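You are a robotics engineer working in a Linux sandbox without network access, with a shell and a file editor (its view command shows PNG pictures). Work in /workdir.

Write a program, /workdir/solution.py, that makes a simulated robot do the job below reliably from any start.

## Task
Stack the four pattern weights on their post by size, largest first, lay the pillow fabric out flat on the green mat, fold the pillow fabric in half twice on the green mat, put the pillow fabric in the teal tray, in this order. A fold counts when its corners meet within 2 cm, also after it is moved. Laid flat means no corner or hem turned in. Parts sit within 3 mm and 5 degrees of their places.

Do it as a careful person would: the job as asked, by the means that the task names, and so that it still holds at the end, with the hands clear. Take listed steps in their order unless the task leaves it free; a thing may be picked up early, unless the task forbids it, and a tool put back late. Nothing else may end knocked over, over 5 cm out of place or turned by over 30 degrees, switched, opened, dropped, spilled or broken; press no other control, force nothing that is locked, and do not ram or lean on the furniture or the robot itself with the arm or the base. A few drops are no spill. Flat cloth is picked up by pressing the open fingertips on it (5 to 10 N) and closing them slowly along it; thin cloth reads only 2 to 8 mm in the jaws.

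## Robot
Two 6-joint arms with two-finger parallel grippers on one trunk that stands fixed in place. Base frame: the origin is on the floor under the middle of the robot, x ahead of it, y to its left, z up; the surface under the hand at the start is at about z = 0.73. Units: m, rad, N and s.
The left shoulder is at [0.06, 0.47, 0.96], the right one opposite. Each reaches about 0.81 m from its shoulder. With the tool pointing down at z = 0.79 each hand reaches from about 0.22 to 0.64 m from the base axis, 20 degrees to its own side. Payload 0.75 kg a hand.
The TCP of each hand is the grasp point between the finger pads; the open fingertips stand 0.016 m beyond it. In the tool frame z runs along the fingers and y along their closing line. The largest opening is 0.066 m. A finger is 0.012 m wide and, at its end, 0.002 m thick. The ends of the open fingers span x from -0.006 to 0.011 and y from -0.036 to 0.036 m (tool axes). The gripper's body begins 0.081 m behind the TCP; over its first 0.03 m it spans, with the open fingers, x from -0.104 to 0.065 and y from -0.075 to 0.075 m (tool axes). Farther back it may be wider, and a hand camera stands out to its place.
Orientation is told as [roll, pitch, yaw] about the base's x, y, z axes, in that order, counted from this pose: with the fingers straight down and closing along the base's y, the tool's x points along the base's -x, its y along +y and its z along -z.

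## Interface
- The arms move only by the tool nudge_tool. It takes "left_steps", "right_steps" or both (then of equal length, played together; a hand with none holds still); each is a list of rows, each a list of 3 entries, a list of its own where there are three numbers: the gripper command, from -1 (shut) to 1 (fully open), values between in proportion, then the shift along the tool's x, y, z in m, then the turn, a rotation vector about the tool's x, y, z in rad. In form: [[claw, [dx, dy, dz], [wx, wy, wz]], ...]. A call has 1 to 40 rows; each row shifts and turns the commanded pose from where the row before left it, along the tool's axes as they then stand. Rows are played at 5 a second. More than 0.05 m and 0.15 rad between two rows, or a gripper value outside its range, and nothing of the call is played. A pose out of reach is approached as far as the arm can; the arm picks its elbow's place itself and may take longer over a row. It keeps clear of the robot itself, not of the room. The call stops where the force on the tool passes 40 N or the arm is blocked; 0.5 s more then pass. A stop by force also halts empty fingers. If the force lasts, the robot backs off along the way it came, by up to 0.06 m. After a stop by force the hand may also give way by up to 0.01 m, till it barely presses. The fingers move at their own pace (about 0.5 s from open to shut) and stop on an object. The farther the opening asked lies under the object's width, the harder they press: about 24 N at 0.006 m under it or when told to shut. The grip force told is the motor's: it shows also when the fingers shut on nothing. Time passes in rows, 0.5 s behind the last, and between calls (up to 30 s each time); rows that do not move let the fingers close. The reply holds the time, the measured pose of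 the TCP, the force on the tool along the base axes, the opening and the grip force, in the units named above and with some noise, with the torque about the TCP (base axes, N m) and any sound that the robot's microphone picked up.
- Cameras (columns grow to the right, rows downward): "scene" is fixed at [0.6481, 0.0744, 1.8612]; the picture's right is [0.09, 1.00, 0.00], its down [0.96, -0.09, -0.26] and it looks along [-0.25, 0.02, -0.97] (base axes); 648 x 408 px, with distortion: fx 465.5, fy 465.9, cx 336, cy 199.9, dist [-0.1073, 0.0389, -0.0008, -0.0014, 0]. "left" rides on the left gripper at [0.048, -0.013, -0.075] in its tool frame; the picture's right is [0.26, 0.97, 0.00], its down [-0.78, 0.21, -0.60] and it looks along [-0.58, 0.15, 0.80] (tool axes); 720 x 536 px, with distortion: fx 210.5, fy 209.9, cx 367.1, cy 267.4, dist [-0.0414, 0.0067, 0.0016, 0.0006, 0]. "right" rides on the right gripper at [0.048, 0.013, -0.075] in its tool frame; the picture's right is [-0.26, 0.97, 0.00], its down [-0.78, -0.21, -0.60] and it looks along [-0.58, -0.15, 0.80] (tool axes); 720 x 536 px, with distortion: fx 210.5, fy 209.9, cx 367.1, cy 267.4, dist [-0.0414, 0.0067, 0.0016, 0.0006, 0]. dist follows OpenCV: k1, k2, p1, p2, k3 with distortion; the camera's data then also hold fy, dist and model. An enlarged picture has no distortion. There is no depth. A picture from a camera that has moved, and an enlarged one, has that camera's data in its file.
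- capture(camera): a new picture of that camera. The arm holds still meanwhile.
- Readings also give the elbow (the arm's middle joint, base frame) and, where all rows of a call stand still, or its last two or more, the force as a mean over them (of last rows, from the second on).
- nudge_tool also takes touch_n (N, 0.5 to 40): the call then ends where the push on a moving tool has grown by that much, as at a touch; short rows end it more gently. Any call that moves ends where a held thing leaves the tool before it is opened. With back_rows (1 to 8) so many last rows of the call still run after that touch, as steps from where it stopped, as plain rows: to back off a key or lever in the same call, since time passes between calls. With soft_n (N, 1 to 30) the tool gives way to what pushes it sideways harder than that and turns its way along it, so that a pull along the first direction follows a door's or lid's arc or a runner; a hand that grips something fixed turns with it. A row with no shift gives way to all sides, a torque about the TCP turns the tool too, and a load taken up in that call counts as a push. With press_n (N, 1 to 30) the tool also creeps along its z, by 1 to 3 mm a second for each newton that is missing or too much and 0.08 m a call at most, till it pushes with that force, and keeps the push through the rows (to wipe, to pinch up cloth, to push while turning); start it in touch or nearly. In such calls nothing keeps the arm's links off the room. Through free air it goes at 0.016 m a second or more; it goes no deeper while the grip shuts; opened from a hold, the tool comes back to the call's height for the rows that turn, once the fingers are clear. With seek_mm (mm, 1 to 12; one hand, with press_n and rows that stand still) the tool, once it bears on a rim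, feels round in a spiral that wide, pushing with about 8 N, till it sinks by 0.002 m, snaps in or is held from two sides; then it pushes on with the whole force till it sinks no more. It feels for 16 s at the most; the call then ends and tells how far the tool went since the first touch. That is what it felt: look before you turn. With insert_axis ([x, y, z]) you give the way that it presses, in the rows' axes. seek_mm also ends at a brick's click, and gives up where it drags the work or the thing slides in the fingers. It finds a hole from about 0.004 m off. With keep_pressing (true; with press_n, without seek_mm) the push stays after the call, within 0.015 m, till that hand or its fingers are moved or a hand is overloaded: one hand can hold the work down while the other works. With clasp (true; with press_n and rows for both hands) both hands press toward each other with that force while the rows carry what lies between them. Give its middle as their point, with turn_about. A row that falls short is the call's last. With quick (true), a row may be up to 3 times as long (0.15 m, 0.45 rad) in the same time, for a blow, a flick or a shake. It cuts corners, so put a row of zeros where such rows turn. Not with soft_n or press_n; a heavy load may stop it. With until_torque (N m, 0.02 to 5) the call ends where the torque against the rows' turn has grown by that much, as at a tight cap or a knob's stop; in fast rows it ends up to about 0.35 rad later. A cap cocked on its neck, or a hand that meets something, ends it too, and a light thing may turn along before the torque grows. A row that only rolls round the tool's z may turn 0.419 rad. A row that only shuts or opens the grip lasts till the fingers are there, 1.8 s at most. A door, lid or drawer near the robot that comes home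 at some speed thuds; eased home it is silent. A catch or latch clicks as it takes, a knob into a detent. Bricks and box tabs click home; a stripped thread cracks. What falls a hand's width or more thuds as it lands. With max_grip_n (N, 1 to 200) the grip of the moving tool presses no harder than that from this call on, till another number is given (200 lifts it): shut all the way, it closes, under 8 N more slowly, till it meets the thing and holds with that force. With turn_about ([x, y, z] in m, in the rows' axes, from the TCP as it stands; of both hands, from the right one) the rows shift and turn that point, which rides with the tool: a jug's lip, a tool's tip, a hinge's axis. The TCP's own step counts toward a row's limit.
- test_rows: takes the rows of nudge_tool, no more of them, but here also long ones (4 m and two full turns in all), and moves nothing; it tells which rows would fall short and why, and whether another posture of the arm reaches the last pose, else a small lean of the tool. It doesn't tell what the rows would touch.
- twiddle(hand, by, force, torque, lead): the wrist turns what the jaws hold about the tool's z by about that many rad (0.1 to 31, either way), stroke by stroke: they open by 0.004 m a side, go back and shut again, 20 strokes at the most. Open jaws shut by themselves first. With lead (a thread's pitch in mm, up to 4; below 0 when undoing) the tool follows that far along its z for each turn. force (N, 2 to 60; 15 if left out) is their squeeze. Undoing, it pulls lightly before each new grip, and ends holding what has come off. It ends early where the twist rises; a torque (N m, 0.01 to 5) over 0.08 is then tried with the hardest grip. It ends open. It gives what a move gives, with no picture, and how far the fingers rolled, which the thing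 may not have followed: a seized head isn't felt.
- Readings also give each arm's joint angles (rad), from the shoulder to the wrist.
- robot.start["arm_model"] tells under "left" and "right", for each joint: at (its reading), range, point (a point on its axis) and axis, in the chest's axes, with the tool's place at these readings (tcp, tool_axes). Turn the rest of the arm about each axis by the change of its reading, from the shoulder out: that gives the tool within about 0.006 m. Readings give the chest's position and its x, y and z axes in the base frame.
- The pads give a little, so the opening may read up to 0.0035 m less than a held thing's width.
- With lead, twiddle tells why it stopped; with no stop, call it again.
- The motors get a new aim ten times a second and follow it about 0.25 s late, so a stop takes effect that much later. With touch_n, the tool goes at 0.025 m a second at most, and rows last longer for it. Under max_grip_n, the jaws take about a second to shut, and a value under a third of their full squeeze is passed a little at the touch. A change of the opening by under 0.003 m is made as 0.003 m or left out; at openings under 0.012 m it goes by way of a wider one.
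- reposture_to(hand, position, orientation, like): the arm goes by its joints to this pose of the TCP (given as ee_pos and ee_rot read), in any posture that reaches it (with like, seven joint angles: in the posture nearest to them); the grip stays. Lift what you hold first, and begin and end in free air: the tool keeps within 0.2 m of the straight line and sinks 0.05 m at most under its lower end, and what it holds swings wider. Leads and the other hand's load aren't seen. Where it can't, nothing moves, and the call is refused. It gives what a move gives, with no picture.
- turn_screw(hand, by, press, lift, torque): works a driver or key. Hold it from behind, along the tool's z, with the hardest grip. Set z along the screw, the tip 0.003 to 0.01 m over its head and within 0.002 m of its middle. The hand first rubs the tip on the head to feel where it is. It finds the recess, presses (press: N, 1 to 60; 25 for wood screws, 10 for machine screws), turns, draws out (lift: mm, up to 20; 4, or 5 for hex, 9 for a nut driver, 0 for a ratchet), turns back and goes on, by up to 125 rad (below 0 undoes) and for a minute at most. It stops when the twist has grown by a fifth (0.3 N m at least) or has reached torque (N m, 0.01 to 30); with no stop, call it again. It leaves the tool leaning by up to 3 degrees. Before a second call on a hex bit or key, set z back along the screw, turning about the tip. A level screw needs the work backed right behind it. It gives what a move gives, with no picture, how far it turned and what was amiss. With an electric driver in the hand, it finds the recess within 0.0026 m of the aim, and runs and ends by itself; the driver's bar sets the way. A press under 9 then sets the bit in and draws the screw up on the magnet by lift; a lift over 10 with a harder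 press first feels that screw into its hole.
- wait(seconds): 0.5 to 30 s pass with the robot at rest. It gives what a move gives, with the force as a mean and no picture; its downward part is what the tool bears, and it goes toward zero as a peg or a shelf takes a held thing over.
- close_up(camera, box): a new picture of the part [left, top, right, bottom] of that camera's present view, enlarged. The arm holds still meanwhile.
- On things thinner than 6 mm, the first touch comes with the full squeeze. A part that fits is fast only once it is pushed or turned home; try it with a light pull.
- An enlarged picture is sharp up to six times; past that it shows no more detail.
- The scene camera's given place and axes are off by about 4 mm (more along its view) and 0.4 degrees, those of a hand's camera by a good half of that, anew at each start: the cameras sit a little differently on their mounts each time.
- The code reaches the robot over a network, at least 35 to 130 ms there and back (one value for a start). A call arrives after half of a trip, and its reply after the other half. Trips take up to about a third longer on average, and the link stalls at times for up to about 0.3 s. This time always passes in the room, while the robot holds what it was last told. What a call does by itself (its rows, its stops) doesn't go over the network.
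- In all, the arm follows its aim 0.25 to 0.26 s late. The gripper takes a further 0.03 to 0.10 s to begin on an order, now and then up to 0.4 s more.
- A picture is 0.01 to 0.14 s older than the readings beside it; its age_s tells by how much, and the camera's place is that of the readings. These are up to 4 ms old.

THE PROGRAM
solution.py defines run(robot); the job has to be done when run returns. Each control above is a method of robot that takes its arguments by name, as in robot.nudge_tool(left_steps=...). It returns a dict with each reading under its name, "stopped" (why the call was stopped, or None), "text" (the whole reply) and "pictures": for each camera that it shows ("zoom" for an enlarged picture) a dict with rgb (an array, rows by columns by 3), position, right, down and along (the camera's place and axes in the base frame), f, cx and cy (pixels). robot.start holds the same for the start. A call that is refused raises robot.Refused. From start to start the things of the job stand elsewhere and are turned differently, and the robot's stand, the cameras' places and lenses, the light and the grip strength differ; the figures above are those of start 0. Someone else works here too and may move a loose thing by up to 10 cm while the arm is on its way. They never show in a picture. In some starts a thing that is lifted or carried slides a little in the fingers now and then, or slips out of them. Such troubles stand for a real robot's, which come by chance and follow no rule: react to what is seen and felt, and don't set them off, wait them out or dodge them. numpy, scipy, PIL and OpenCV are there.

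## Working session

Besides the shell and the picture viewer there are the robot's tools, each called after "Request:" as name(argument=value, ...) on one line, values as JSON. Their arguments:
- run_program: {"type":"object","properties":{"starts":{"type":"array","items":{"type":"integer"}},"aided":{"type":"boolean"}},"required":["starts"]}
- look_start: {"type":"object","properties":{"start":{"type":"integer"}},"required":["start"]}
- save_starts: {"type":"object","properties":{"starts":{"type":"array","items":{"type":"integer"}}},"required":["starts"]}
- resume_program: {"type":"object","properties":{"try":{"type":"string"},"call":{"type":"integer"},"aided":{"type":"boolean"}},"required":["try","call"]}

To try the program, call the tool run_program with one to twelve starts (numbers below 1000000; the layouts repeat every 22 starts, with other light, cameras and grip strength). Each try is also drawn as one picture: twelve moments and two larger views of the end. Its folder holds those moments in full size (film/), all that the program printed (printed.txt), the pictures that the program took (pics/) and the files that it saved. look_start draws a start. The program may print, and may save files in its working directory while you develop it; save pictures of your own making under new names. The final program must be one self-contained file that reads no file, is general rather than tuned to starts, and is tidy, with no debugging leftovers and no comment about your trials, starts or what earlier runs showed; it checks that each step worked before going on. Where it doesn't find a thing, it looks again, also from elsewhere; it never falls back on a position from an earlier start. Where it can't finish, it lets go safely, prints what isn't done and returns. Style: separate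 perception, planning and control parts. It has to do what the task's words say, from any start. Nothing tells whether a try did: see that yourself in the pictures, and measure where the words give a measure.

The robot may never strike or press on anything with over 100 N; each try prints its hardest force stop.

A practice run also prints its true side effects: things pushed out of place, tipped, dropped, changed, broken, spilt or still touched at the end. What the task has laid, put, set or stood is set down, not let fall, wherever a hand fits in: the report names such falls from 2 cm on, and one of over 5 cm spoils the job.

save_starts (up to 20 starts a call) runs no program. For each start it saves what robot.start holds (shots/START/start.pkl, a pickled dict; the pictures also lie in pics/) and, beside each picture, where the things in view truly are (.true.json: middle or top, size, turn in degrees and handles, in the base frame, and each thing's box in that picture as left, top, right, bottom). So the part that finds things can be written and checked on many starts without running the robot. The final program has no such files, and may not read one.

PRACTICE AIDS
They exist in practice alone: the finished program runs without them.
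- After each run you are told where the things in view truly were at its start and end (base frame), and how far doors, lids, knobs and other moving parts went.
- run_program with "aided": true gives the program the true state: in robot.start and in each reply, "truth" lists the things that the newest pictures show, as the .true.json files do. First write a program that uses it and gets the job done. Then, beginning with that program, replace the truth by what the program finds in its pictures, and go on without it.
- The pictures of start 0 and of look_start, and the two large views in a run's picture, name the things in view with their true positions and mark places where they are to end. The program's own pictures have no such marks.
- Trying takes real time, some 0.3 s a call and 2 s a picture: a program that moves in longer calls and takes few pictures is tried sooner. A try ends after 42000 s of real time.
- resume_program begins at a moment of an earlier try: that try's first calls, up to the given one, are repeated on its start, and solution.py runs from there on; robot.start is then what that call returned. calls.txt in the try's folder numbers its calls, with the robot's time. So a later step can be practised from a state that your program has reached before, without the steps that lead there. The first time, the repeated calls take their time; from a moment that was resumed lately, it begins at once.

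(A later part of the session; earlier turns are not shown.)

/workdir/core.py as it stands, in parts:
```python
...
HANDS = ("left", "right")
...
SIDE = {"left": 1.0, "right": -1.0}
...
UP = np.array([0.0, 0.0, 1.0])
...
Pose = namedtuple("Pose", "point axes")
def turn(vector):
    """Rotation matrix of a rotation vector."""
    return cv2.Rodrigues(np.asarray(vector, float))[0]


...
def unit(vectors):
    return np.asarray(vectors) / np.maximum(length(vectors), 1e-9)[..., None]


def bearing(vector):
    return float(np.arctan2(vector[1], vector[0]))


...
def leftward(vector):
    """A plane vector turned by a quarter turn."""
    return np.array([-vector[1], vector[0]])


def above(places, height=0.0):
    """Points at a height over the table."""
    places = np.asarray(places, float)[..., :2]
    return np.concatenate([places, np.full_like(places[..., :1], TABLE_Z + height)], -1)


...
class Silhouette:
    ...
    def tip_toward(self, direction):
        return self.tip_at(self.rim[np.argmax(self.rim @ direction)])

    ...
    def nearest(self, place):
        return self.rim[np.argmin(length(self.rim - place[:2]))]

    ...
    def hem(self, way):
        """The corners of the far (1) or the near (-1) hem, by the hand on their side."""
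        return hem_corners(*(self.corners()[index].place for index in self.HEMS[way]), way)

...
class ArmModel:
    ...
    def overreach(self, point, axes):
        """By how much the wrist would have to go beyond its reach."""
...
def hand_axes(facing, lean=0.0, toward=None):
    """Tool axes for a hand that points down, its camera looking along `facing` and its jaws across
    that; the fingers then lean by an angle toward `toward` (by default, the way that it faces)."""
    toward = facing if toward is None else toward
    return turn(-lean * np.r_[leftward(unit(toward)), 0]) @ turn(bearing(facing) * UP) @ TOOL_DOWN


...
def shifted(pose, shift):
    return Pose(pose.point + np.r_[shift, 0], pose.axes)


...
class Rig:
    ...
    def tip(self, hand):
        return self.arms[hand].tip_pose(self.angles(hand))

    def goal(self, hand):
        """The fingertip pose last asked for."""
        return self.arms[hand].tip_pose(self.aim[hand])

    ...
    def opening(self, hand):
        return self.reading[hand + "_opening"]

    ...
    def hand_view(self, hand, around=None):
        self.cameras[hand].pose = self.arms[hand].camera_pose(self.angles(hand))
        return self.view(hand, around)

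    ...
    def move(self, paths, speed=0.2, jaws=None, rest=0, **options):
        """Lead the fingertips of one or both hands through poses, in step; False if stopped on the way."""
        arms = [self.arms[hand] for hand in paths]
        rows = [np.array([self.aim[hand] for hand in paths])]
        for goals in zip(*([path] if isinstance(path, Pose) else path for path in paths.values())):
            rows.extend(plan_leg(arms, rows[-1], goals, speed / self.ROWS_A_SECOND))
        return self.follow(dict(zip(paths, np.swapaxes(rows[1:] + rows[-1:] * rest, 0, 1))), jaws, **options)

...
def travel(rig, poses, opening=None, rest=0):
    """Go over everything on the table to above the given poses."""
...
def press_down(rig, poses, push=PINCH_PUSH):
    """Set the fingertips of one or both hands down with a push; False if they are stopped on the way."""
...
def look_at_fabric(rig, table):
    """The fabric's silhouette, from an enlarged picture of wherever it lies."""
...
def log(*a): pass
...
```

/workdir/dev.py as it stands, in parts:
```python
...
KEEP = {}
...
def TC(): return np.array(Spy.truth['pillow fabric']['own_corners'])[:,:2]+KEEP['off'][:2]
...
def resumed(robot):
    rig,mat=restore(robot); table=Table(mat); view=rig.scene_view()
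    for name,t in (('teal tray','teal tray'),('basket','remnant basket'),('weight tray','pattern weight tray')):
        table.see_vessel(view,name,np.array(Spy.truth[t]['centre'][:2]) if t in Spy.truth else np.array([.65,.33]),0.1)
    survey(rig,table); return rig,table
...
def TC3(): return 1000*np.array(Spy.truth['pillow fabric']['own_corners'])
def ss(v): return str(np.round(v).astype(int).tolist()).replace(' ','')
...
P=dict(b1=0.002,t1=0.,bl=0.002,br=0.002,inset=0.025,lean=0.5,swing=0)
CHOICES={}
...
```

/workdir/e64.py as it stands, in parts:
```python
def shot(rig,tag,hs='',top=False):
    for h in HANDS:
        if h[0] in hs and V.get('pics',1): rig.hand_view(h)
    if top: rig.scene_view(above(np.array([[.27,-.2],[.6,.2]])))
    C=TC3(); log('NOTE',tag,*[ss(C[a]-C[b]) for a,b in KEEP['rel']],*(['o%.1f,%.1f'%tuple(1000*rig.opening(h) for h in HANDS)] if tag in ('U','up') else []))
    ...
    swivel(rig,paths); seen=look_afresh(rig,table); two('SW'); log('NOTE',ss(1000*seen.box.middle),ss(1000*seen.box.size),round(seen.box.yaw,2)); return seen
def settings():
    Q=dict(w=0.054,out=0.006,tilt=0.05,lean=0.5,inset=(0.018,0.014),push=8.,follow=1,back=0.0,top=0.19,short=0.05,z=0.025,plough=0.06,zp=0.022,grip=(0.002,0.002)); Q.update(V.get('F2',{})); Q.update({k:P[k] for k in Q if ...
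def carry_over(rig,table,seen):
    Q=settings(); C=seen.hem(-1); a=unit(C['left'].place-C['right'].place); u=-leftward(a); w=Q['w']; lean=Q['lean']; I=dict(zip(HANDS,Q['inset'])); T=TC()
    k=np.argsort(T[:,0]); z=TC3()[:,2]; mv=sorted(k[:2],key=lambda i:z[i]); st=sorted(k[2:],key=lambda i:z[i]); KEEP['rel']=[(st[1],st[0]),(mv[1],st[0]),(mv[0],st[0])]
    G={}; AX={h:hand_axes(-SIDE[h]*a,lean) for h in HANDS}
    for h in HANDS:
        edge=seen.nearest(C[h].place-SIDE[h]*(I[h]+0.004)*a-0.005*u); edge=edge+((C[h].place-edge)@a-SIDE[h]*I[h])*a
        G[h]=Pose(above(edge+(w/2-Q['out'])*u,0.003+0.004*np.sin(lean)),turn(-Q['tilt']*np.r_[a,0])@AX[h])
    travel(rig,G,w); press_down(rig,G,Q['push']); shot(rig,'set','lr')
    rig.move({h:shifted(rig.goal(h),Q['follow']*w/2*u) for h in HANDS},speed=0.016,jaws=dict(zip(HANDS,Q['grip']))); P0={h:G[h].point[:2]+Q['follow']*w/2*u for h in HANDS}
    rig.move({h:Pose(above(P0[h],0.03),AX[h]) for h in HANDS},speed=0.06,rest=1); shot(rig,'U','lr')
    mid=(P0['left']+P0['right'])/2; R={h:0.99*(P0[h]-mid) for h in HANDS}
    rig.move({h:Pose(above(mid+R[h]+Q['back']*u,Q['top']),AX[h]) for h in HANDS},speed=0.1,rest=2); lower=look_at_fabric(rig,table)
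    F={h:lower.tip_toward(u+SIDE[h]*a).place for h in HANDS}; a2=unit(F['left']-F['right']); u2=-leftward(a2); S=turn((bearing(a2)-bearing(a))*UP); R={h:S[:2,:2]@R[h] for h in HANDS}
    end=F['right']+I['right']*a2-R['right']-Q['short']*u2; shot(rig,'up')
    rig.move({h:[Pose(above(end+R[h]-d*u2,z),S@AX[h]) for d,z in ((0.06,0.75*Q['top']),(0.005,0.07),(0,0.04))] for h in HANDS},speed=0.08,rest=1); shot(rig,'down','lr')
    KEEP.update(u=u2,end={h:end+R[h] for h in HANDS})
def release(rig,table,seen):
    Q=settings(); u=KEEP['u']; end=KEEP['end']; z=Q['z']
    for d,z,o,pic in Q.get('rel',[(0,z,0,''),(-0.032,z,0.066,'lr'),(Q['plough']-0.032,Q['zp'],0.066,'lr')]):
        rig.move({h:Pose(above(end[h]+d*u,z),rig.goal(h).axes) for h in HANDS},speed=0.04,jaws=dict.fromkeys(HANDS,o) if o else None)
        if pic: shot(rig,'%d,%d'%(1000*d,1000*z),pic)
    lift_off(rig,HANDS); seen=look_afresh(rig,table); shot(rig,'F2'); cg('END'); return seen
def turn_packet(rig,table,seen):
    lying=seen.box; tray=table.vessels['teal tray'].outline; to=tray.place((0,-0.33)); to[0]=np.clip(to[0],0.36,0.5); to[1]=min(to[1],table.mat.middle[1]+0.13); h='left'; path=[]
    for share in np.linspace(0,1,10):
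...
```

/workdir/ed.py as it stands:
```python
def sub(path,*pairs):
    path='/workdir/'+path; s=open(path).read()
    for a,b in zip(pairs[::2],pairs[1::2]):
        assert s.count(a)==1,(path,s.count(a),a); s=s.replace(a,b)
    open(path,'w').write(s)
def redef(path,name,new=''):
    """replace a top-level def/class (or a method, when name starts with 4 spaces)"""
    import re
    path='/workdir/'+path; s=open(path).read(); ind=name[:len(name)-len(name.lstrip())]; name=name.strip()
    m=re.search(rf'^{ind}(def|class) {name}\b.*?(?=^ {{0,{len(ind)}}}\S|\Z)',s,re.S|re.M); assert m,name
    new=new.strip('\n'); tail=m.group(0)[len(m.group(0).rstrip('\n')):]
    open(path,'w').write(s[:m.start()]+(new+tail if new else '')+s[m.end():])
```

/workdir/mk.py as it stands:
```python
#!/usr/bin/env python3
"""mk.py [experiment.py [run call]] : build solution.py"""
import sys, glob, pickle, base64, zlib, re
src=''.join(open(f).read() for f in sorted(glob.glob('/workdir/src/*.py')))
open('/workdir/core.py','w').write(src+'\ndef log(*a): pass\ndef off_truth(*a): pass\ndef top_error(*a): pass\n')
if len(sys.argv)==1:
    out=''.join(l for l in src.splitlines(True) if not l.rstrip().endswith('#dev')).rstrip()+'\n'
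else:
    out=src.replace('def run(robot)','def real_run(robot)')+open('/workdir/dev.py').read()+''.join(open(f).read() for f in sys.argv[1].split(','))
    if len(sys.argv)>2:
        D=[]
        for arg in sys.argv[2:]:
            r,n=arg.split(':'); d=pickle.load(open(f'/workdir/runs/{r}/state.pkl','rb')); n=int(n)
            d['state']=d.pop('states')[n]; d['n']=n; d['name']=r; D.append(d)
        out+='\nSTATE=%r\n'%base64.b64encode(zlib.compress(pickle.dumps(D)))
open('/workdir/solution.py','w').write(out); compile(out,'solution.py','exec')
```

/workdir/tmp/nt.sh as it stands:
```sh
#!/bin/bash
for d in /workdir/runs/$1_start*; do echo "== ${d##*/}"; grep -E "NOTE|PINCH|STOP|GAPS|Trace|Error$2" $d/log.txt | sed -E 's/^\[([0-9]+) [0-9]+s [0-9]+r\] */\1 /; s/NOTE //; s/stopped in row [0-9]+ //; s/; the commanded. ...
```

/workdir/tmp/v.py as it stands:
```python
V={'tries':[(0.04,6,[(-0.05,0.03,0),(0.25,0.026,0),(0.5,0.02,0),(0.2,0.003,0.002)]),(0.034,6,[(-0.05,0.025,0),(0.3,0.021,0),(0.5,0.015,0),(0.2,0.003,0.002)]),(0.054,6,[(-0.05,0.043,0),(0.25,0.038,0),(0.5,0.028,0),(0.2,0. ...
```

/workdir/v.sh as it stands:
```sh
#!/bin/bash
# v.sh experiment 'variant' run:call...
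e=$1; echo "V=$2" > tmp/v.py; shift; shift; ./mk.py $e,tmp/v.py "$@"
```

Request:
resume_program(try="113_start7", call=166, aided=true)

```text
start 7: the program ran to its end; ended at 304 s after 59 calls; force stops 0; side effects: none; picture: runs/114_start7/film.png
truly, at the start (base frame, m): weight post middle [0.573, -0.366, 0.772], turned 131.0 degrees; large pattern weight middle [0.403, -0.447, 0.744], turned -94.0 degrees; medium pattern weight middle [0.324, -0.37, 0.744], turned 111.0 degrees; small pattern weight middle [0.325, -0.443, 0.744], turned 1.0 degrees; tiny pattern weight middle [0.408, -0.371, 0.744], turned -94.0 degrees; pillow fabric middle [0.65, 0.318, 0.753], its own corners [[0.746, 0.395, 0.745], [0.574, 0.422, 0.739], [0.54, 0.251, 0.739], [0.741, 0.222, 0.747]], 27% lying open; green mat top [0.475, -0.025, 0.73], turned 90.0 degrees; fabric tray top [0.394, 0.366, 0.734], turned -94.0 degrees; pattern weight tray middle [0.358, -0.414, 0.736], turned -94.0 degrees; teal tray middle [0.394, 0.366, 0.75], turned -94.0 degrees; remnant basket middle [0.65, 0.315, 0.76], turned -100.0 degrees
truly, at the end (base frame, m): weight post middle [0.573, -0.366, 0.772], turned 131.0 degrees; large pattern weight middle [0.403, -0.447, 0.744], turned -94.0 degrees; medium pattern weight middle [0.324, -0.37, 0.744], turned 111.0 degrees; small pattern weight middle [0.325, -0.443, 0.744], turned 1.0 degrees; tiny pattern weight middle [0.408, -0.371, 0.744], turned -94.0 degrees; pillow fabric middle [0.463, -0.016, 0.733], its own corners [[0.256, -0.074, 0.755], [0.673, -0.088, 0.731], [0.685, -0.091, 0.731], [0.282, -0.067, 0.76]], 53% lying open; green mat top [0.475, -0.025, 0.73], turned 90.0 degrees; fabric tray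 top [0.394, 0.366, 0.734], turned -94.0 degrees; teal tray middle [0.394, 0.366, 0.75], turned -94.0 degrees; pattern weight tray middle [0.358, -0.414, 0.736], turned -94.0 degrees
```

```bash
cd /workdir; bash tmp/nt.sh 114; sed -i 's/if not a<=v.n<=b or (not v.hand and v.focal\[0\]<560): continue/if not a<=v.n<=b or (not v.hand and (v.focal[0]<560 or os.environ.get("H"))): continue/' tmp/hv.py; H=1 python3 tmp/hv.py 114 5 7:150-300
```

```text
== 114_start7
168 {tries:[(0.04,6,[(-0.05,0.03,0),(0.25,0.026,0),(0.5,0.02,0),(0.2,0.003,0.002)]),(0.034,6,[(-0.05,0.025,0),(0.3,0.021,0),(0.5,0.015,0),(0.2,0.003,0|174 set [0,1] [8,3] o39.9|175 STOP (right hand): LT|177 -0.05,30 [2,0] [5,4] o28.3|179 0.25,26 [16,11] [17,18] o24.7|181 0.5,20 [19,12] [25,24] o19.9|183 0.2,3 [32,1] [35,19] o2.9|195 set [3,11] [16,17] o34.6|197 -0.05,25 [9,14] [17,17] o22.6|199 0.3,21 [19,16] [21,18] o20.7|201 0.5,15 [23,13] [24,20] o14.6|203 0.2,3 [26,3] [29,21] o2.5|213 set [5,14] [13,20] o53.6|215 -0.05,43 [-2,14] [4,20] o43.5|217 0.25,38 [22,25] [26,25] o37.0|219 0.5,28 [39,20] [44,20] o25.6|221 0.2,3 [43,3] [47,13] o3.0|
```

View /workdir/tmp/a.png

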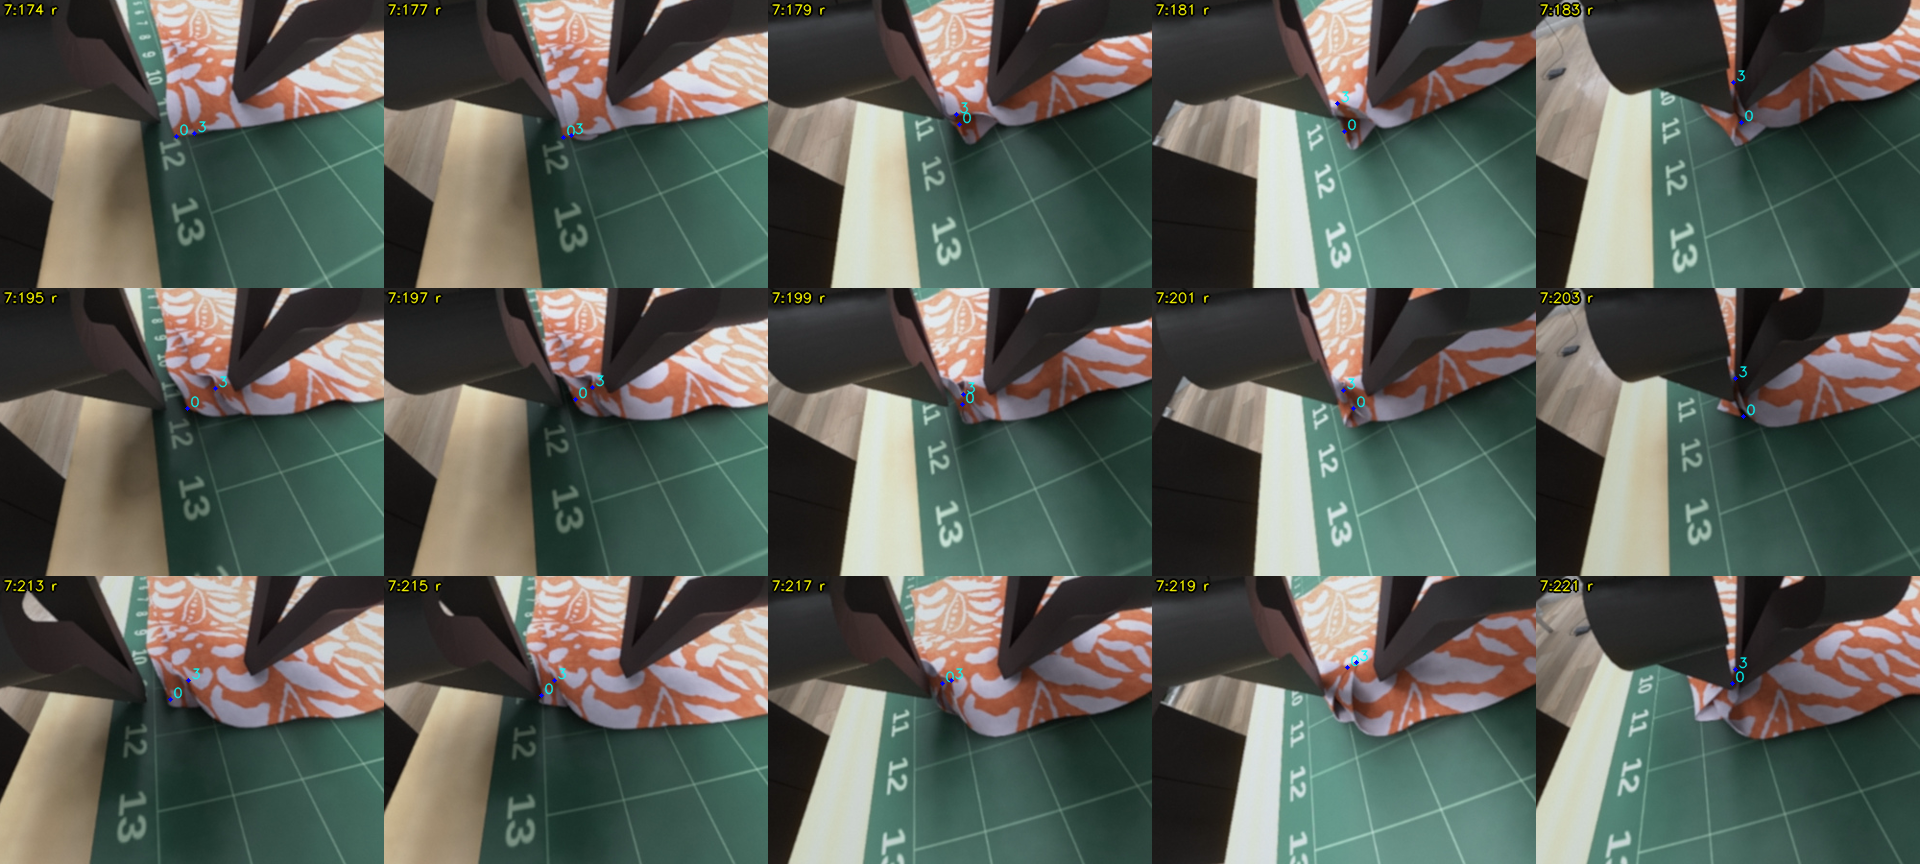

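```bash
cd /workdir; python3 - <<'E'
from ed import *
redef('e64.py','settings','''def settings():
    Q=dict(w=0.04,out=0.005,tilt=0.05,lean=(0.3,0.45),lean2=(0.55,0.55),inset=(0.02,0.012),push=6.,arc=[(-0.05,0.03),(0.25,0.025),(0.35,0.016),(0.35,0.002)],hold=0.3,x=0.28,top=0.25,short=0.03,z=0.02,rel=[(0,0.015,0,'lr'),(0.024,0.015,0.05,'r'),(0.06,0.015,0.05,'lr')]); Q.update(V.get('F2',{})); Q.update({k:P[k] for k in Q if k in CHOICES}); return Q
''')
redef('e64.py','carry_over','''def carry_over(rig,table,seen):
    Q=settings(); C=seen.hem(-1); a=unit(C['left'].place-C['right'].place); u=-leftward(a); w=Q['w']; L=dict(zip(HANDS,Q['lean'])); I=dict(zip(HANDS,Q['inset'])); T=TC()
    k=np.argsort(T[:,0]); z=TC3()[:,2]; mv=sorted(k[:2],key=lambda i:z[i]); st=sorted(k[2:],key=lambda i:z[i]); KEEP['rel']=[(st[1],st[0]),(mv[1],st[0]),(mv[0],st[0])]; inner={}
    def axes(h,tilt,lean,a=a): return turn(tilt*np.r_[a,0])@hand_axes(a,lean,-SIDE[h]*a)
    def pose(h,tilt,o,at):
        ax=axes(h,tilt,L[h]); return Pose(at-o/2*ax[:,1]*np.sign(ax[:2,1]@u),ax)
    for h in HANDS:
        edge=seen.nearest(C[h].place-SIDE[h]*(I[h]+0.004)*a-0.005*u); edge=edge+((C[h].place-edge)@a-SIDE[h]*I[h])*a
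        inner[h]=above(edge+(w-Q['out'])*u,0.003+0.004*np.sin(L[h]))
    G={h:pose(h,-Q['tilt'],w,inner[h]) for h in HANDS}; travel(rig,G,w); press_down(rig,G,Q['push']); shot(rig,'set','lr'); D={h:rig.goal(h).point-G[h].point for h in HANDS}
    for tilt,o in Q['arc']:
        rig.move({h:pose(h,tilt,o,inner[h]+D[h]) for h in HANDS},speed=0.015,jaws=dict.fromkeys(HANDS,o))
        if V.get('arcpics'): shot(rig,'arc','lr')
    P0={h:inner[h][:2] for h in HANDS}
    rig.move({h:Pose(above(P0[h],0.03),axes(h,Q['hold'],L[h])) for h in HANDS},speed=0.06,rest=1); shot(rig,'U','lr')
    mid=(P0['left']+P0['right'])/2; R={h:0.99*(P0[h]-mid) for h in HANDS}; mid=mid+(Q['x']-mid[0])*u
    rig.move({h:Pose(above(mid+R[h],Q['top']),rig.goal(h).axes) for h in HANDS},speed=0.1,rest=2); lower=look_at_fabric(rig,table)
    F={h:lower.tip_toward(u+SIDE[h]*a).place for h in HANDS}; a2=unit(F['left']-F['right']); u2=-leftward(a2); S=turn((bearing(a2)-bearing(a))*UP); R={h:S[:2,:2]@R[h] for h in HANDS}
    end=F['right']+I['right']*a2-R['right']-Q['short']*u2; shot(rig,'up'); L2=dict(zip(HANDS,Q['lean2']))
    paths={h:[Pose(above(end+R[h]-d*u2,z),axes(h,Q['hold'],L2[h],a2)) for d,z in ((0.13,0.19),(0.06,0.14),(0.005,0.06),(0,0.035))] for h in HANDS}
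    log('NOTE end',ss(1000*end),ss([1000*rig.arms[h].overreach(paths[h][-1].point-0.02*UP,paths[h][-1].axes) for h in HANDS]))
    rig.move(paths,speed=0.08,rest=1); shot(rig,'down','lr')
    KEEP.update(u=u2,end={h:end+R[h] for h in HANDS})
''')
sub('e64.py',"Q.get('rel',[(0,z,0,''),(-0.032,z,0.066,'lr'),(Q['plough']-0.032,Q['zp'],0.066,'lr')])","Q['rel']")
E
./v.sh e64.py "{'from':2,'arcpics':1}" 113_start7:166
```

```text
(no output)
```

Request:
resume_program(try="113_start7", call=166, aided=true)

```text
start 7: the program ran to its end; ended at 294 s after 47 calls; force stops 0; side effects: none; picture: runs/115_start7/film.png
truly, at the start (base frame, m): weight post middle [0.573, -0.366, 0.772], turned 131.0 degrees; large pattern weight middle [0.403, -0.447, 0.744], turned -94.0 degrees; medium pattern weight middle [0.324, -0.37, 0.744], turned 111.0 degrees; small pattern weight middle [0.325, -0.443, 0.744], turned 1.0 degrees; tiny pattern weight middle [0.408, -0.371, 0.744], turned -94.0 degrees; pillow fabric middle [0.65, 0.318, 0.753], its own corners [[0.746, 0.395, 0.745], [0.574, 0.422, 0.739], [0.54, 0.251, 0.739], [0.741, 0.222, 0.747]], 27% lying open; green mat top [0.475, -0.025, 0.73], turned 90.0 degrees; fabric tray top [0.394, 0.366, 0.734], turned -94.0 degrees; pattern weight tray middle [0.358, -0.414, 0.736], turned -94.0 degrees; teal tray middle [0.394, 0.366, 0.75], turned -94.0 degrees; remnant basket middle [0.65, 0.315, 0.76], turned -100.0 degrees
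truly, at the end (base frame, m): weight post middle [0.573, -0.366, 0.772], turned 131.0 degrees; large pattern weight middle [0.403, -0.447, 0.744], turned -94.0 degrees; medium pattern weight middle [0.324, -0.37, 0.744], turned 111.0 degrees; small pattern weight middle [0.325, -0.443, 0.744], turned 1.0 degrees; tiny pattern weight middle [0.408, -0.371, 0.744], turned -94.0 degrees; pillow fabric middle [0.495, -0.044, 0.737], its own corners [[0.438, 0.069, 0.733], [0.601, -0.12, 0.731], [0.615, -0.122, 0.731], [0.619, -0.118, 0.732]], 30% lying open; green mat top [0.475, -0.025, 0.73], turned 90.0 degrees; fabric tray top [0.394, 0.366, 0.734], turned -94.0 degrees; pattern weight tray middle [0.358, -0.414, 0.736], turned -94.0 degrees; teal tray middle [0.394, 0.366, 0.75], turned -94.0 degrees
```

```bash
cd /workdir; bash tmp/nt.sh 115; R=0.13 python3 tmp/hv.py 115 6 7:169-300
```

```text
== 115_start7
168 {from:2,arcpics:1}|176 set [11,-3,0] [-422,-7,2] [-430,-6,0]|179 arc [11,-3,0] [-424,-5,3] [-427,-2,0]|182 arc [11,-3,0] [-416,-4,14] [-416,-1,9]|185 arc [11,-3,0] [-407,1,18] [-410,3,5]|188 arc [11,-3,0] [-397,-1,14] [-403,4,1]|189 STOP (right hand): LT|192 U [11,-3,0] [-393,-7,34] [-428,-4,9] o2.1,1.7|197 up [11,-5,0] [-254,27,254] [-303,203,103] o1.9,1.7|197 end [523,-27] [54,-21]|200 down [11,-5,0] [-18,1,37] [-129,214,1]|200 at 200|203 0,15 [11,-5,1] [-18,1,18] [-123,213,0]|205 24,15 [13,-3,4] [3,3,31] [-151,199,2]|208 60,15 [13,-2,4] [1,3,31] [-165,188,3]|213 F2 [14,-2,0] [18,2,1] [-163,189,2]|213 END[-163,189,2][4,4,1]|213 at 213|
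```

View /workdir/tmp/a.png

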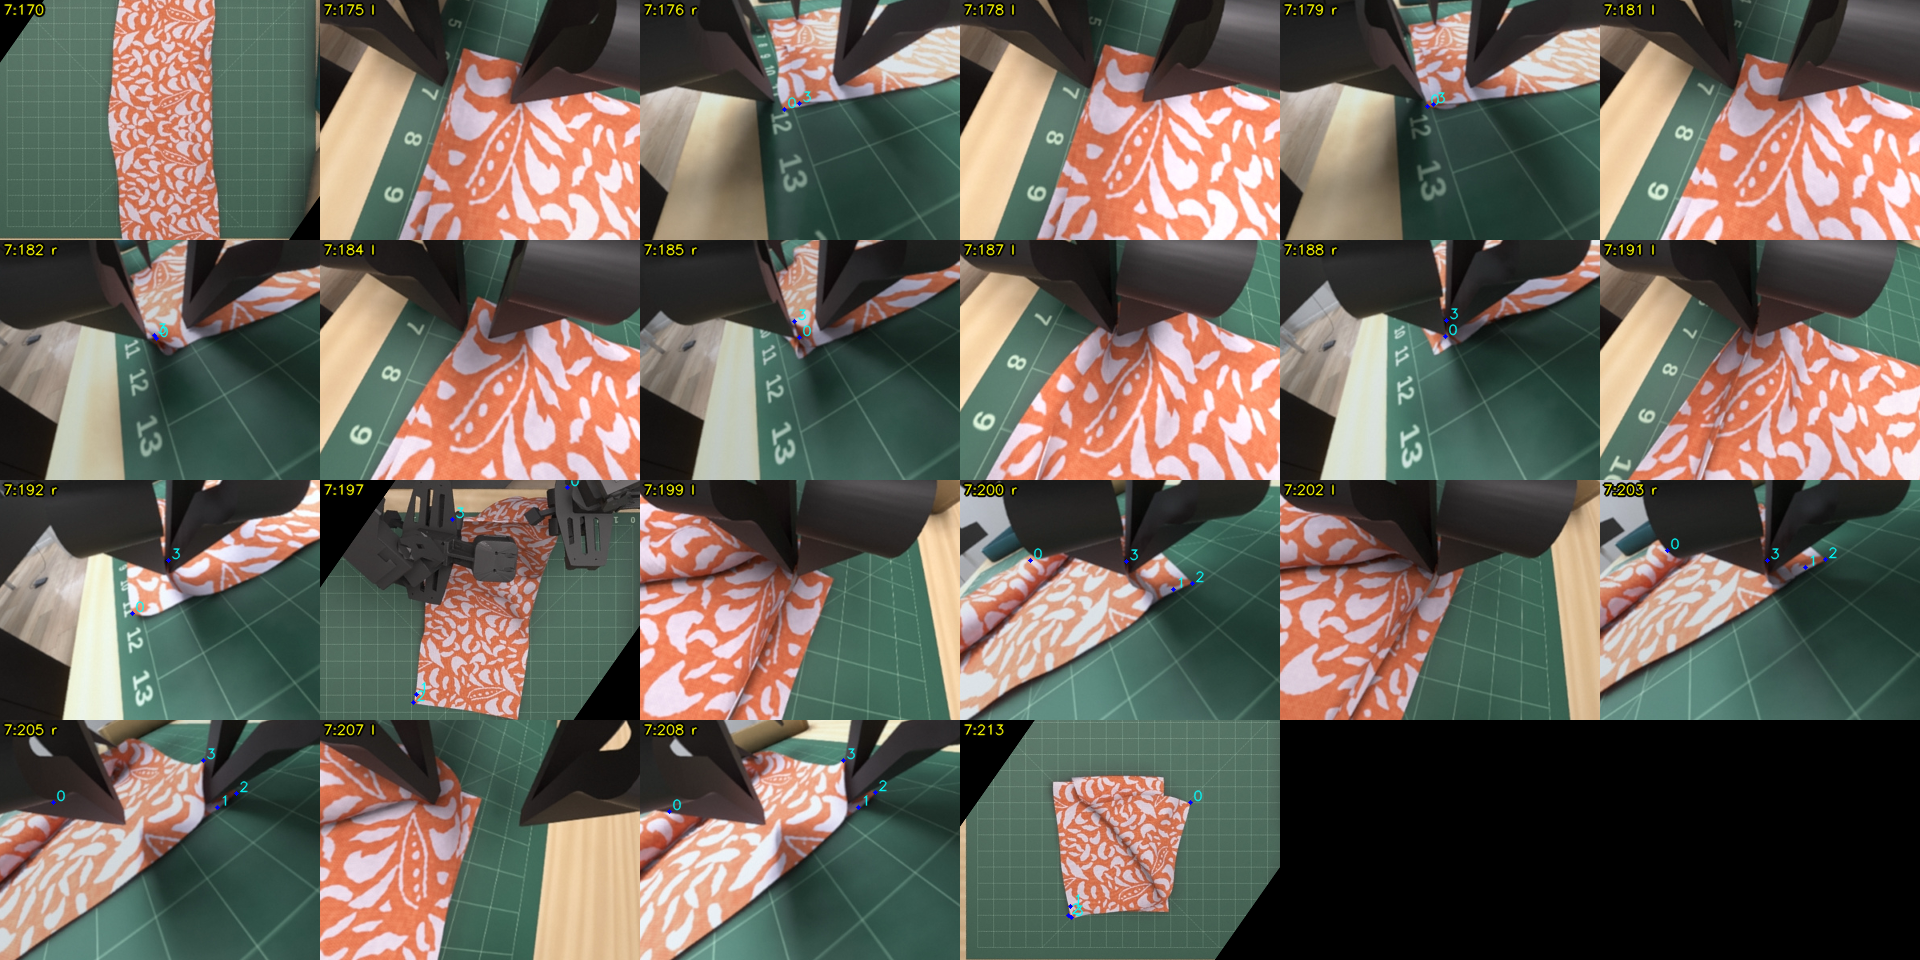

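```bash
cd /workdir; cat > e65.py <<'E'
def main(robot):
    rig,table=resumed(robot); h='right'; log('NOTE',str(V).replace("'",'').replace(' ',''))
    for w,push,steps in V['tries']:
        seen=look_at_fabric(rig,table); C=seen.hem(-1); a=unit(C['left'].place-C['right'].place); u=-leftward(a); T=TC(); z=TC3()[:,2]; mv=sorted(np.argsort(T[:,0])[:2],key=lambda i:z[i])
        inset=V.get('inset',0.012); edge=seen.nearest(C[h].place+(inset+0.004)*a-0.005*u); edge=edge+((C[h].place-edge)@a+inset)*a; lean=V.get('lean',0.25); A0=hand_axes(a,lean)
        inner=above(edge+(w-0.005)*u,0.003+0.004*np.sin(lean))
        def pose(tilt,o,at):
            ax=turn(tilt*np.r_[a,0])@A0; n=ax[:,1]*np.sign(ax[:2,1]@u); return Pose(at-o/2*n,ax)
        def shot(tag):
            t=rig.tip(h).point; rig.hand_view(h,t+0.028*np.array(list(product((-1,1),(-.3,.3),(-.3,.5))))); K=TC3()+1000*KEEP['off']-1000*above(edge); log('NOTE',tag,*[ss([K[i,:2]@u,K[i,2]]) for i in mv],'o%.1f'%(1000*rig.opening(h)))
        G={h:pose(-0.05,w,inner)}; travel(rig,G,w); press_down(rig,G,push); d=rig.goal(h).point-G[h].point; shot('set')
        for tilt,o,du,dz in steps:
            rig.move({h:pose(tilt,o,inner+d*(dz==0)+np.r_[du*u,dz])},speed=0.02,jaws={h:o},rest=1); shot('%g,%d'%(tilt,1000*o))
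E
./v.sh e65.py "{'tries':[(0.04,6,[(-0.05,0.032,0,0),(0.25,0.032,0,0),(0.5,0.032,0,0),(0.7,0.029,0,0),(0.7,0.02,0,0),(0.6,0.012,-0.003,0.002),(0.5,0.002,-0.006,0.002),(0.3,0.002,-0.006,0.03),(0.3,0.002,0,0.003),(0.0,0.05,0,0.003)])]}" 113_start7:166
```

```text
(no output)
```

Request:
resume_program(try="113_start7", call=166, aided=true)

```text
start 7: the program ran to its end; ended at 271 s after 30 calls; force stops 0; side effects: pillow fabric is still touched; picture: runs/116_start7/film.png
truly, at the start (base frame, m): weight post middle [0.573, -0.366, 0.772], turned 131.0 degrees; large pattern weight middle [0.403, -0.447, 0.744], turned -94.0 degrees; medium pattern weight middle [0.324, -0.37, 0.744], turned 111.0 degrees; small pattern weight middle [0.325, -0.443, 0.744], turned 1.0 degrees; tiny pattern weight middle [0.408, -0.371, 0.744], turned -94.0 degrees; pillow fabric middle [0.65, 0.318, 0.753], its own corners [[0.746, 0.395, 0.745], [0.574, 0.422, 0.739], [0.54, 0.251, 0.739], [0.741, 0.222, 0.747]], 27% lying open; green mat top [0.475, -0.025, 0.73], turned 90.0 degrees; fabric tray top [0.394, 0.366, 0.734], turned -94.0 degrees; pattern weight tray middle [0.358, -0.414, 0.736], turned -94.0 degrees; teal tray middle [0.394, 0.366, 0.75], turned -94.0 degrees; remnant basket middle [0.65, 0.315, 0.76], turned -100.0 degrees
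truly, at the end (base frame, m): weight post middle [0.573, -0.366, 0.772], turned 131.0 degrees; large pattern weight middle [0.403, -0.447, 0.744], turned -94.0 degrees; medium pattern weight middle [0.324, -0.37, 0.744], turned 111.0 degrees; small pattern weight middle [0.325, -0.443, 0.744], turned 1.0 degrees; tiny pattern weight middle [0.408, -0.371, 0.744], turned -94.0 degrees; pillow fabric middle [0.498, -0.01, 0.732], its own corners [[0.273, -0.076, 0.731], [0.709, -0.075, 0.731], [0.721, -0.078, 0.731], [0.281, -0.08, 0.733]], 53% lying open; green mat top [0.475, -0.025, 0.73], turned 90.0 degrees; fabric tray top [0.394, 0.366, 0.734], turned -94.0 degrees; pattern weight tray middle [0.358, -0.414, 0.736], turned -94.0 degrees; teal tray middle [0.394, 0.366, 0.75], turned -94.0 degrees
```

```bash
cd /workdir; bash tmp/nt.sh 116; H=1 python3 tmp/hv.py 116 4 7:150-300
```

```text
== 116_start7
168 {tries:[(0.04,6,[(-0.05,0.032,0,0),(0.25,0.032,0,0),(0.5,0.032,0,0),(0.7,0.029,0,0),(0.7,0.02,0,0),(0.6,0.012,-0.003,0.002),(0.5,0.002,-0.006,0.00|174 set [1,1] [9,3] o39.9|175 STOP (right hand): LT|177 -0.05,32 [1,1] [7,4] o30.8|179 0.25,32 [3,1] [11,7] o32.9|181 0.5,32 [3,1] [11,7] o32.7|183 0.7,29 [2,1] [10,5] o28.9|185 0.7,20 [0,1] [9,6] o21.5|187 0.6,12 [-1,1] [7,6] o13.5|189 0.5,2 [-3,1] [5,4] o0.9|191 0.3,2 [-3,1] [4,3] o1.1|194 0.3,2 [-3,1] [4,3] o1.1|196 0,50 [-7,1] [2,3] o49.8|
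```

View /workdir/tmp/a.png

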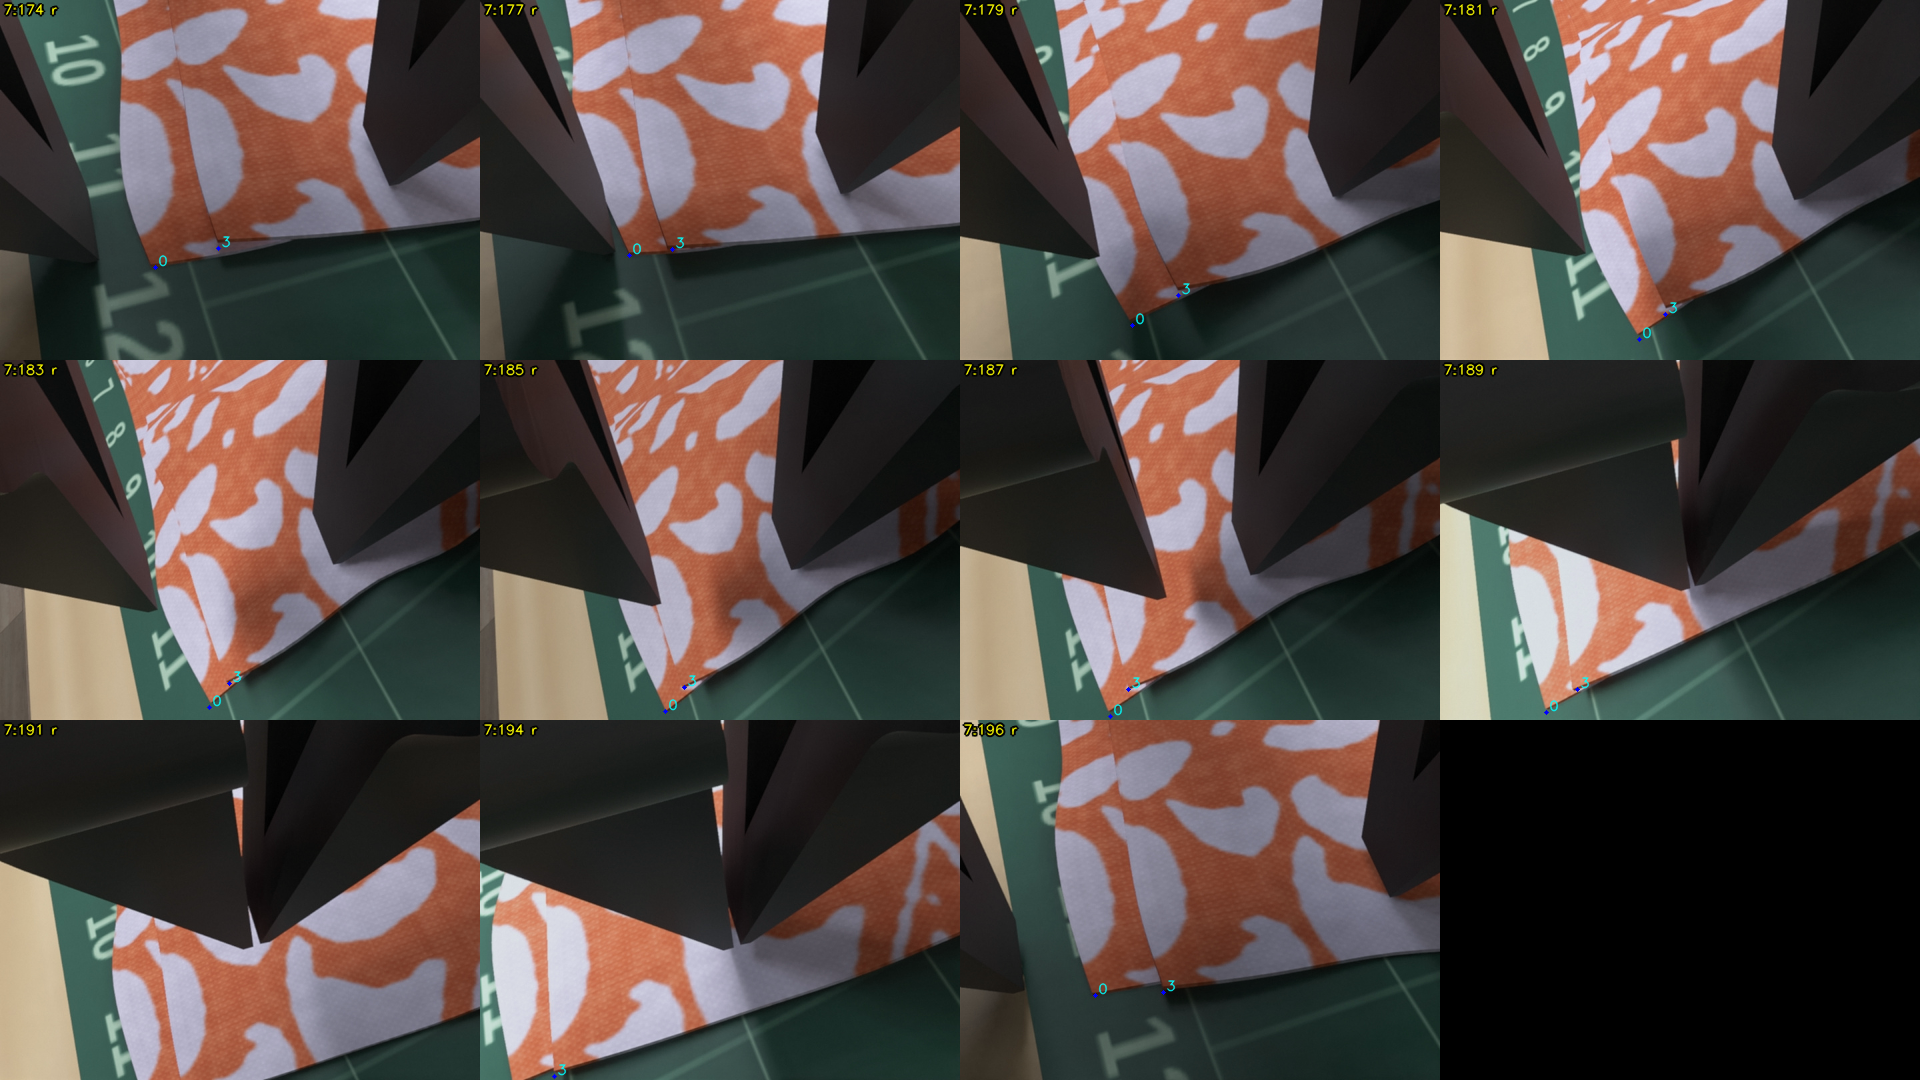

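```bash
cd /workdir; python3 - <<'E'
from ed import *
redef('e64.py','settings','''def settings():
    Q=dict(w=0.054,out=0.006,tilt=0.05,lean=(0.3,0.45),lean2=(0.55,0.55),inset=(0.02,0.014),push=8.,arc=[(-0.05,0.002)],hold=0.3,x=0.28,top=0.25,short=0.045,z=0.02,rel=[(0,0.022,0,'r'),(-0.024,0.024,0.05,'lr'),(0,0.024,0.05,'r'),(0.03,0.022,0.05,'lr'),(0.06,0.018,0.05,'r')]); Q.update(V.get('F2',{})); Q.update({k:P[k] for k in Q if k in CHOICES}); return Q
''')
E
./v.sh e64.py "{'from':2}" 113_start7:166
```

```text
(no output)
```

Request:
resume_program(try="113_start7", call=166, aided=true)

```text
start 7: the program ran to its end; ended at 287 s after 37 calls; force stops 0; side effects: none; picture: runs/117_start7/film.png
truly, at the start (base frame, m): weight post middle [0.573, -0.366, 0.772], turned 131.0 degrees; large pattern weight middle [0.403, -0.447, 0.744], turned -94.0 degrees; medium pattern weight middle [0.324, -0.37, 0.744], turned 111.0 degrees; small pattern weight middle [0.325, -0.443, 0.744], turned 1.0 degrees; tiny pattern weight middle [0.408, -0.371, 0.744], turned -94.0 degrees; pillow fabric middle [0.65, 0.318, 0.753], its own corners [[0.746, 0.395, 0.745], [0.574, 0.422, 0.739], [0.54, 0.251, 0.739], [0.741, 0.222, 0.747]], 27% lying open; green mat top [0.475, -0.025, 0.73], turned 90.0 degrees; fabric tray top [0.394, 0.366, 0.734], turned -94.0 degrees; pattern weight tray middle [0.358, -0.414, 0.736], turned -94.0 degrees; teal tray middle [0.394, 0.366, 0.75], turned -94.0 degrees; remnant basket middle [0.65, 0.315, 0.76], turned -100.0 degrees
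truly, at the end (base frame, m): weight post middle [0.573, -0.366, 0.772], turned 131.0 degrees; large pattern weight middle [0.403, -0.447, 0.744], turned -94.0 degrees; medium pattern weight middle [0.324, -0.37, 0.744], turned 111.0 degrees; small pattern weight middle [0.325, -0.443, 0.744], turned 1.0 degrees; tiny pattern weight middle [0.408, -0.371, 0.744], turned -94.0 degrees; pillow fabric middle [0.408, -0.032, 0.735], its own corners [[0.508, -0.096, 0.751], [0.508, -0.095, 0.731], [0.519, -0.099, 0.731], [0.524, -0.094, 0.731]], 27% lying open; green mat top [0.475, -0.025, 0.73], turned 90.0 degrees; fabric tray top [0.394, 0.366, 0.734], turned -94.0 degrees; pattern weight tray middle [0.358, -0.414, 0.736], turned -94.0 degrees; teal tray middle [0.394, 0.366, 0.75], turned -94.0 degrees
```

```bash
cd /workdir; bash tmp/nt.sh 117; R=0.13 python3 tmp/hv.py 117 5 7:171-300
```

```text
== 117_start7
168 {from:2}|176 set [11,-3,0] [-422,-8,2] [-430,-6,0]|180 U [10,-4,0] [-368,5,52] [-378,-1,26] o2.3,2.7|183 up [9,-5,0] [-222,33,270] [-232,27,244] o2.3,2.7|183 end [477,-26] [7,-51]|186 down [10,-5,0] [-26,2,54] [-37,-1,27]|186 at 186|188 0,22 [10,-5,1] [-26,3,42] [-36,0,16]|191 -24,24 [11,-4,0] [-8,2,39] [-31,8,41]|193 0,24 [11,-4,0] [12,6,19] [-5,5,28]|196 30,22 [11,-4,0] [16,1,0] [0,-1,20]|198 60,18 [11,-4,0] [16,1,0] [0,0,20]|203 F2 [11,-4,0] [16,1,0] [0,-1,20]|203 END[25,[-7,0,21],[-7,1,1],[4,-3,1],[9,2,1]]|203 at 203|
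```

View /workdir/tmp/a.png

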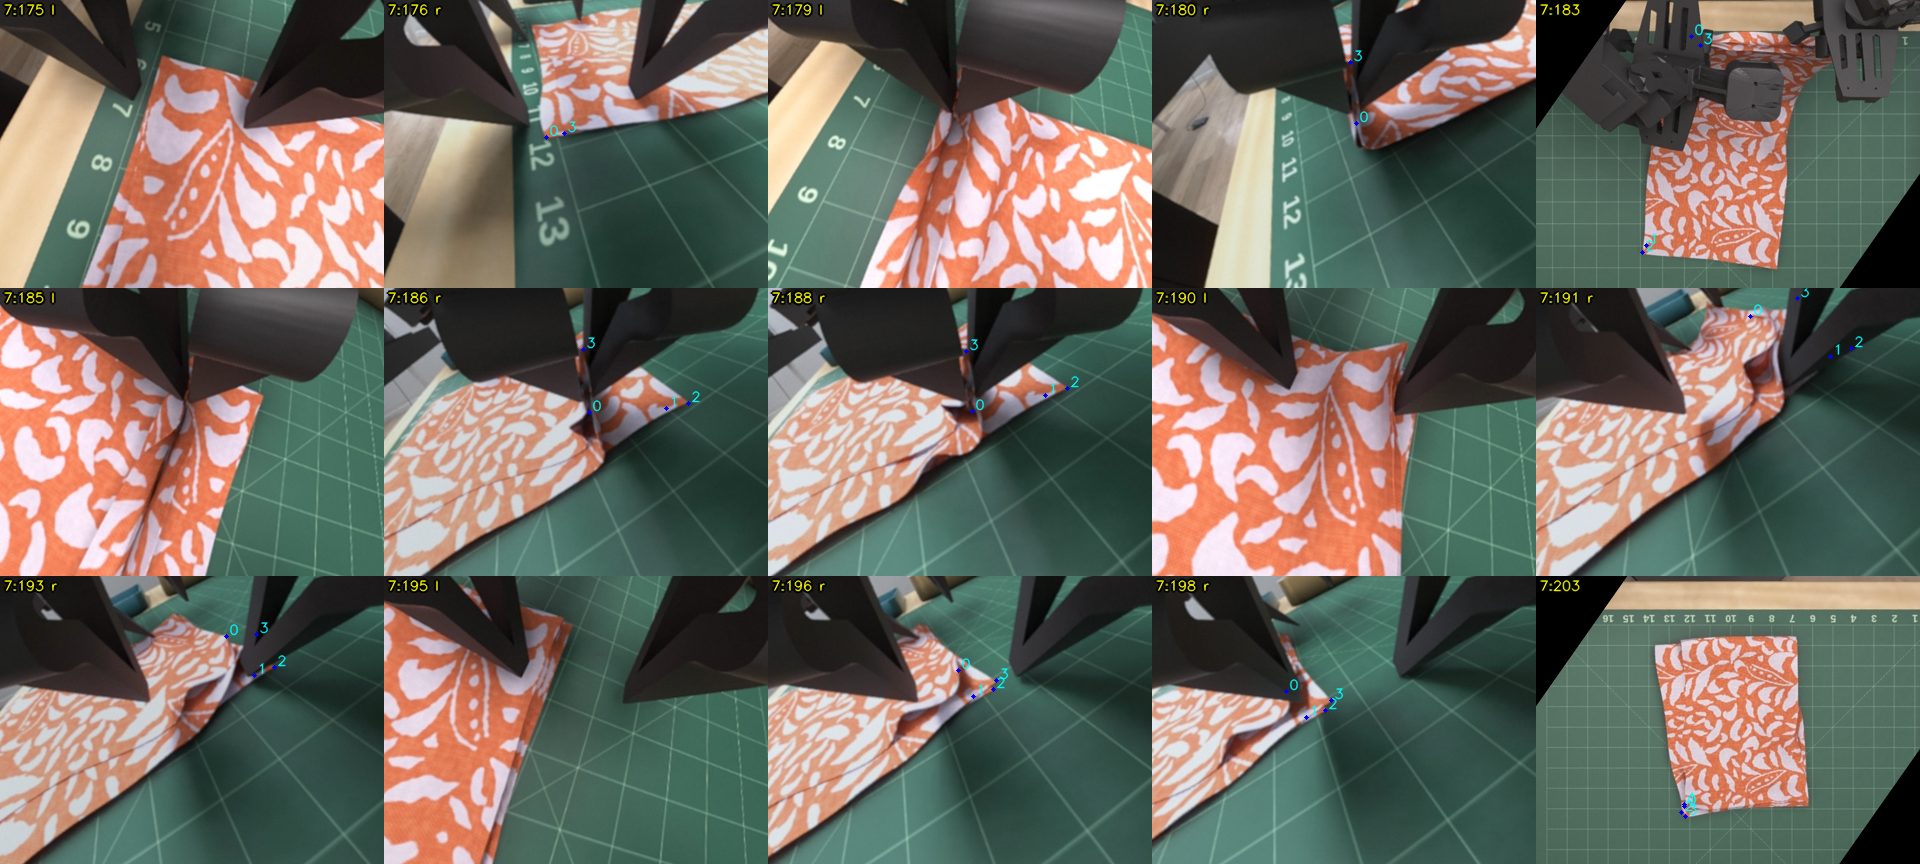

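```bash
cd /workdir; cat > e66.py <<'E'
def main(robot):
    rig,table=resumed(robot); h='right'; log('NOTE',str(V).replace("'",'').replace(' ','')); seen=look_at_fabric(rig,table); u,a=seen.box.axes.T; c=seen.tip_toward(u-a).place
    def shot(tag):
        t=above(c-0.02*u,0.008); rig.hand_view(h,t+0.04*np.array(list(product((-1,1),(-.3,.3),(-.3,.4))))); C=TC3(); log('NOTE',tag,*[ss(C[a]-C[b]) for a,b in KEEP['rel']])
    ax=hand_axes(a,0.4); at=lambda b,i,z: Pose(above(c-b*u+i*a,z),ax)
    travel(rig,{h:at(0,0,0.05)},0.006); rig.move({h:at(0.02,0,0.05)}); shot('0')
    for steps in V['presses']:
        b,i,push,slide=steps
        rig.move({h:at(b,i,0.045)}); press_down(rig,{h:at(b,i,0.005)},push); shot('p')
        if slide: rig.move({h:shifted(rig.goal(h),slide*u)},speed=0.03); shot('s')
        rig.move({h:Pose(rig.tip(h).point+0.045*UP,ax)},speed=0.08); shot(str(steps))
E
./v.sh e66.py "{'presses':[(0.05,0.012,8,0),(0.02,0.008,8,0),(0.03,0.012,15,0),(0.014,0.008,15,0),(0.05,0.01,2,0.05)]}" 117_start7:203
```

```text
(no output)
```

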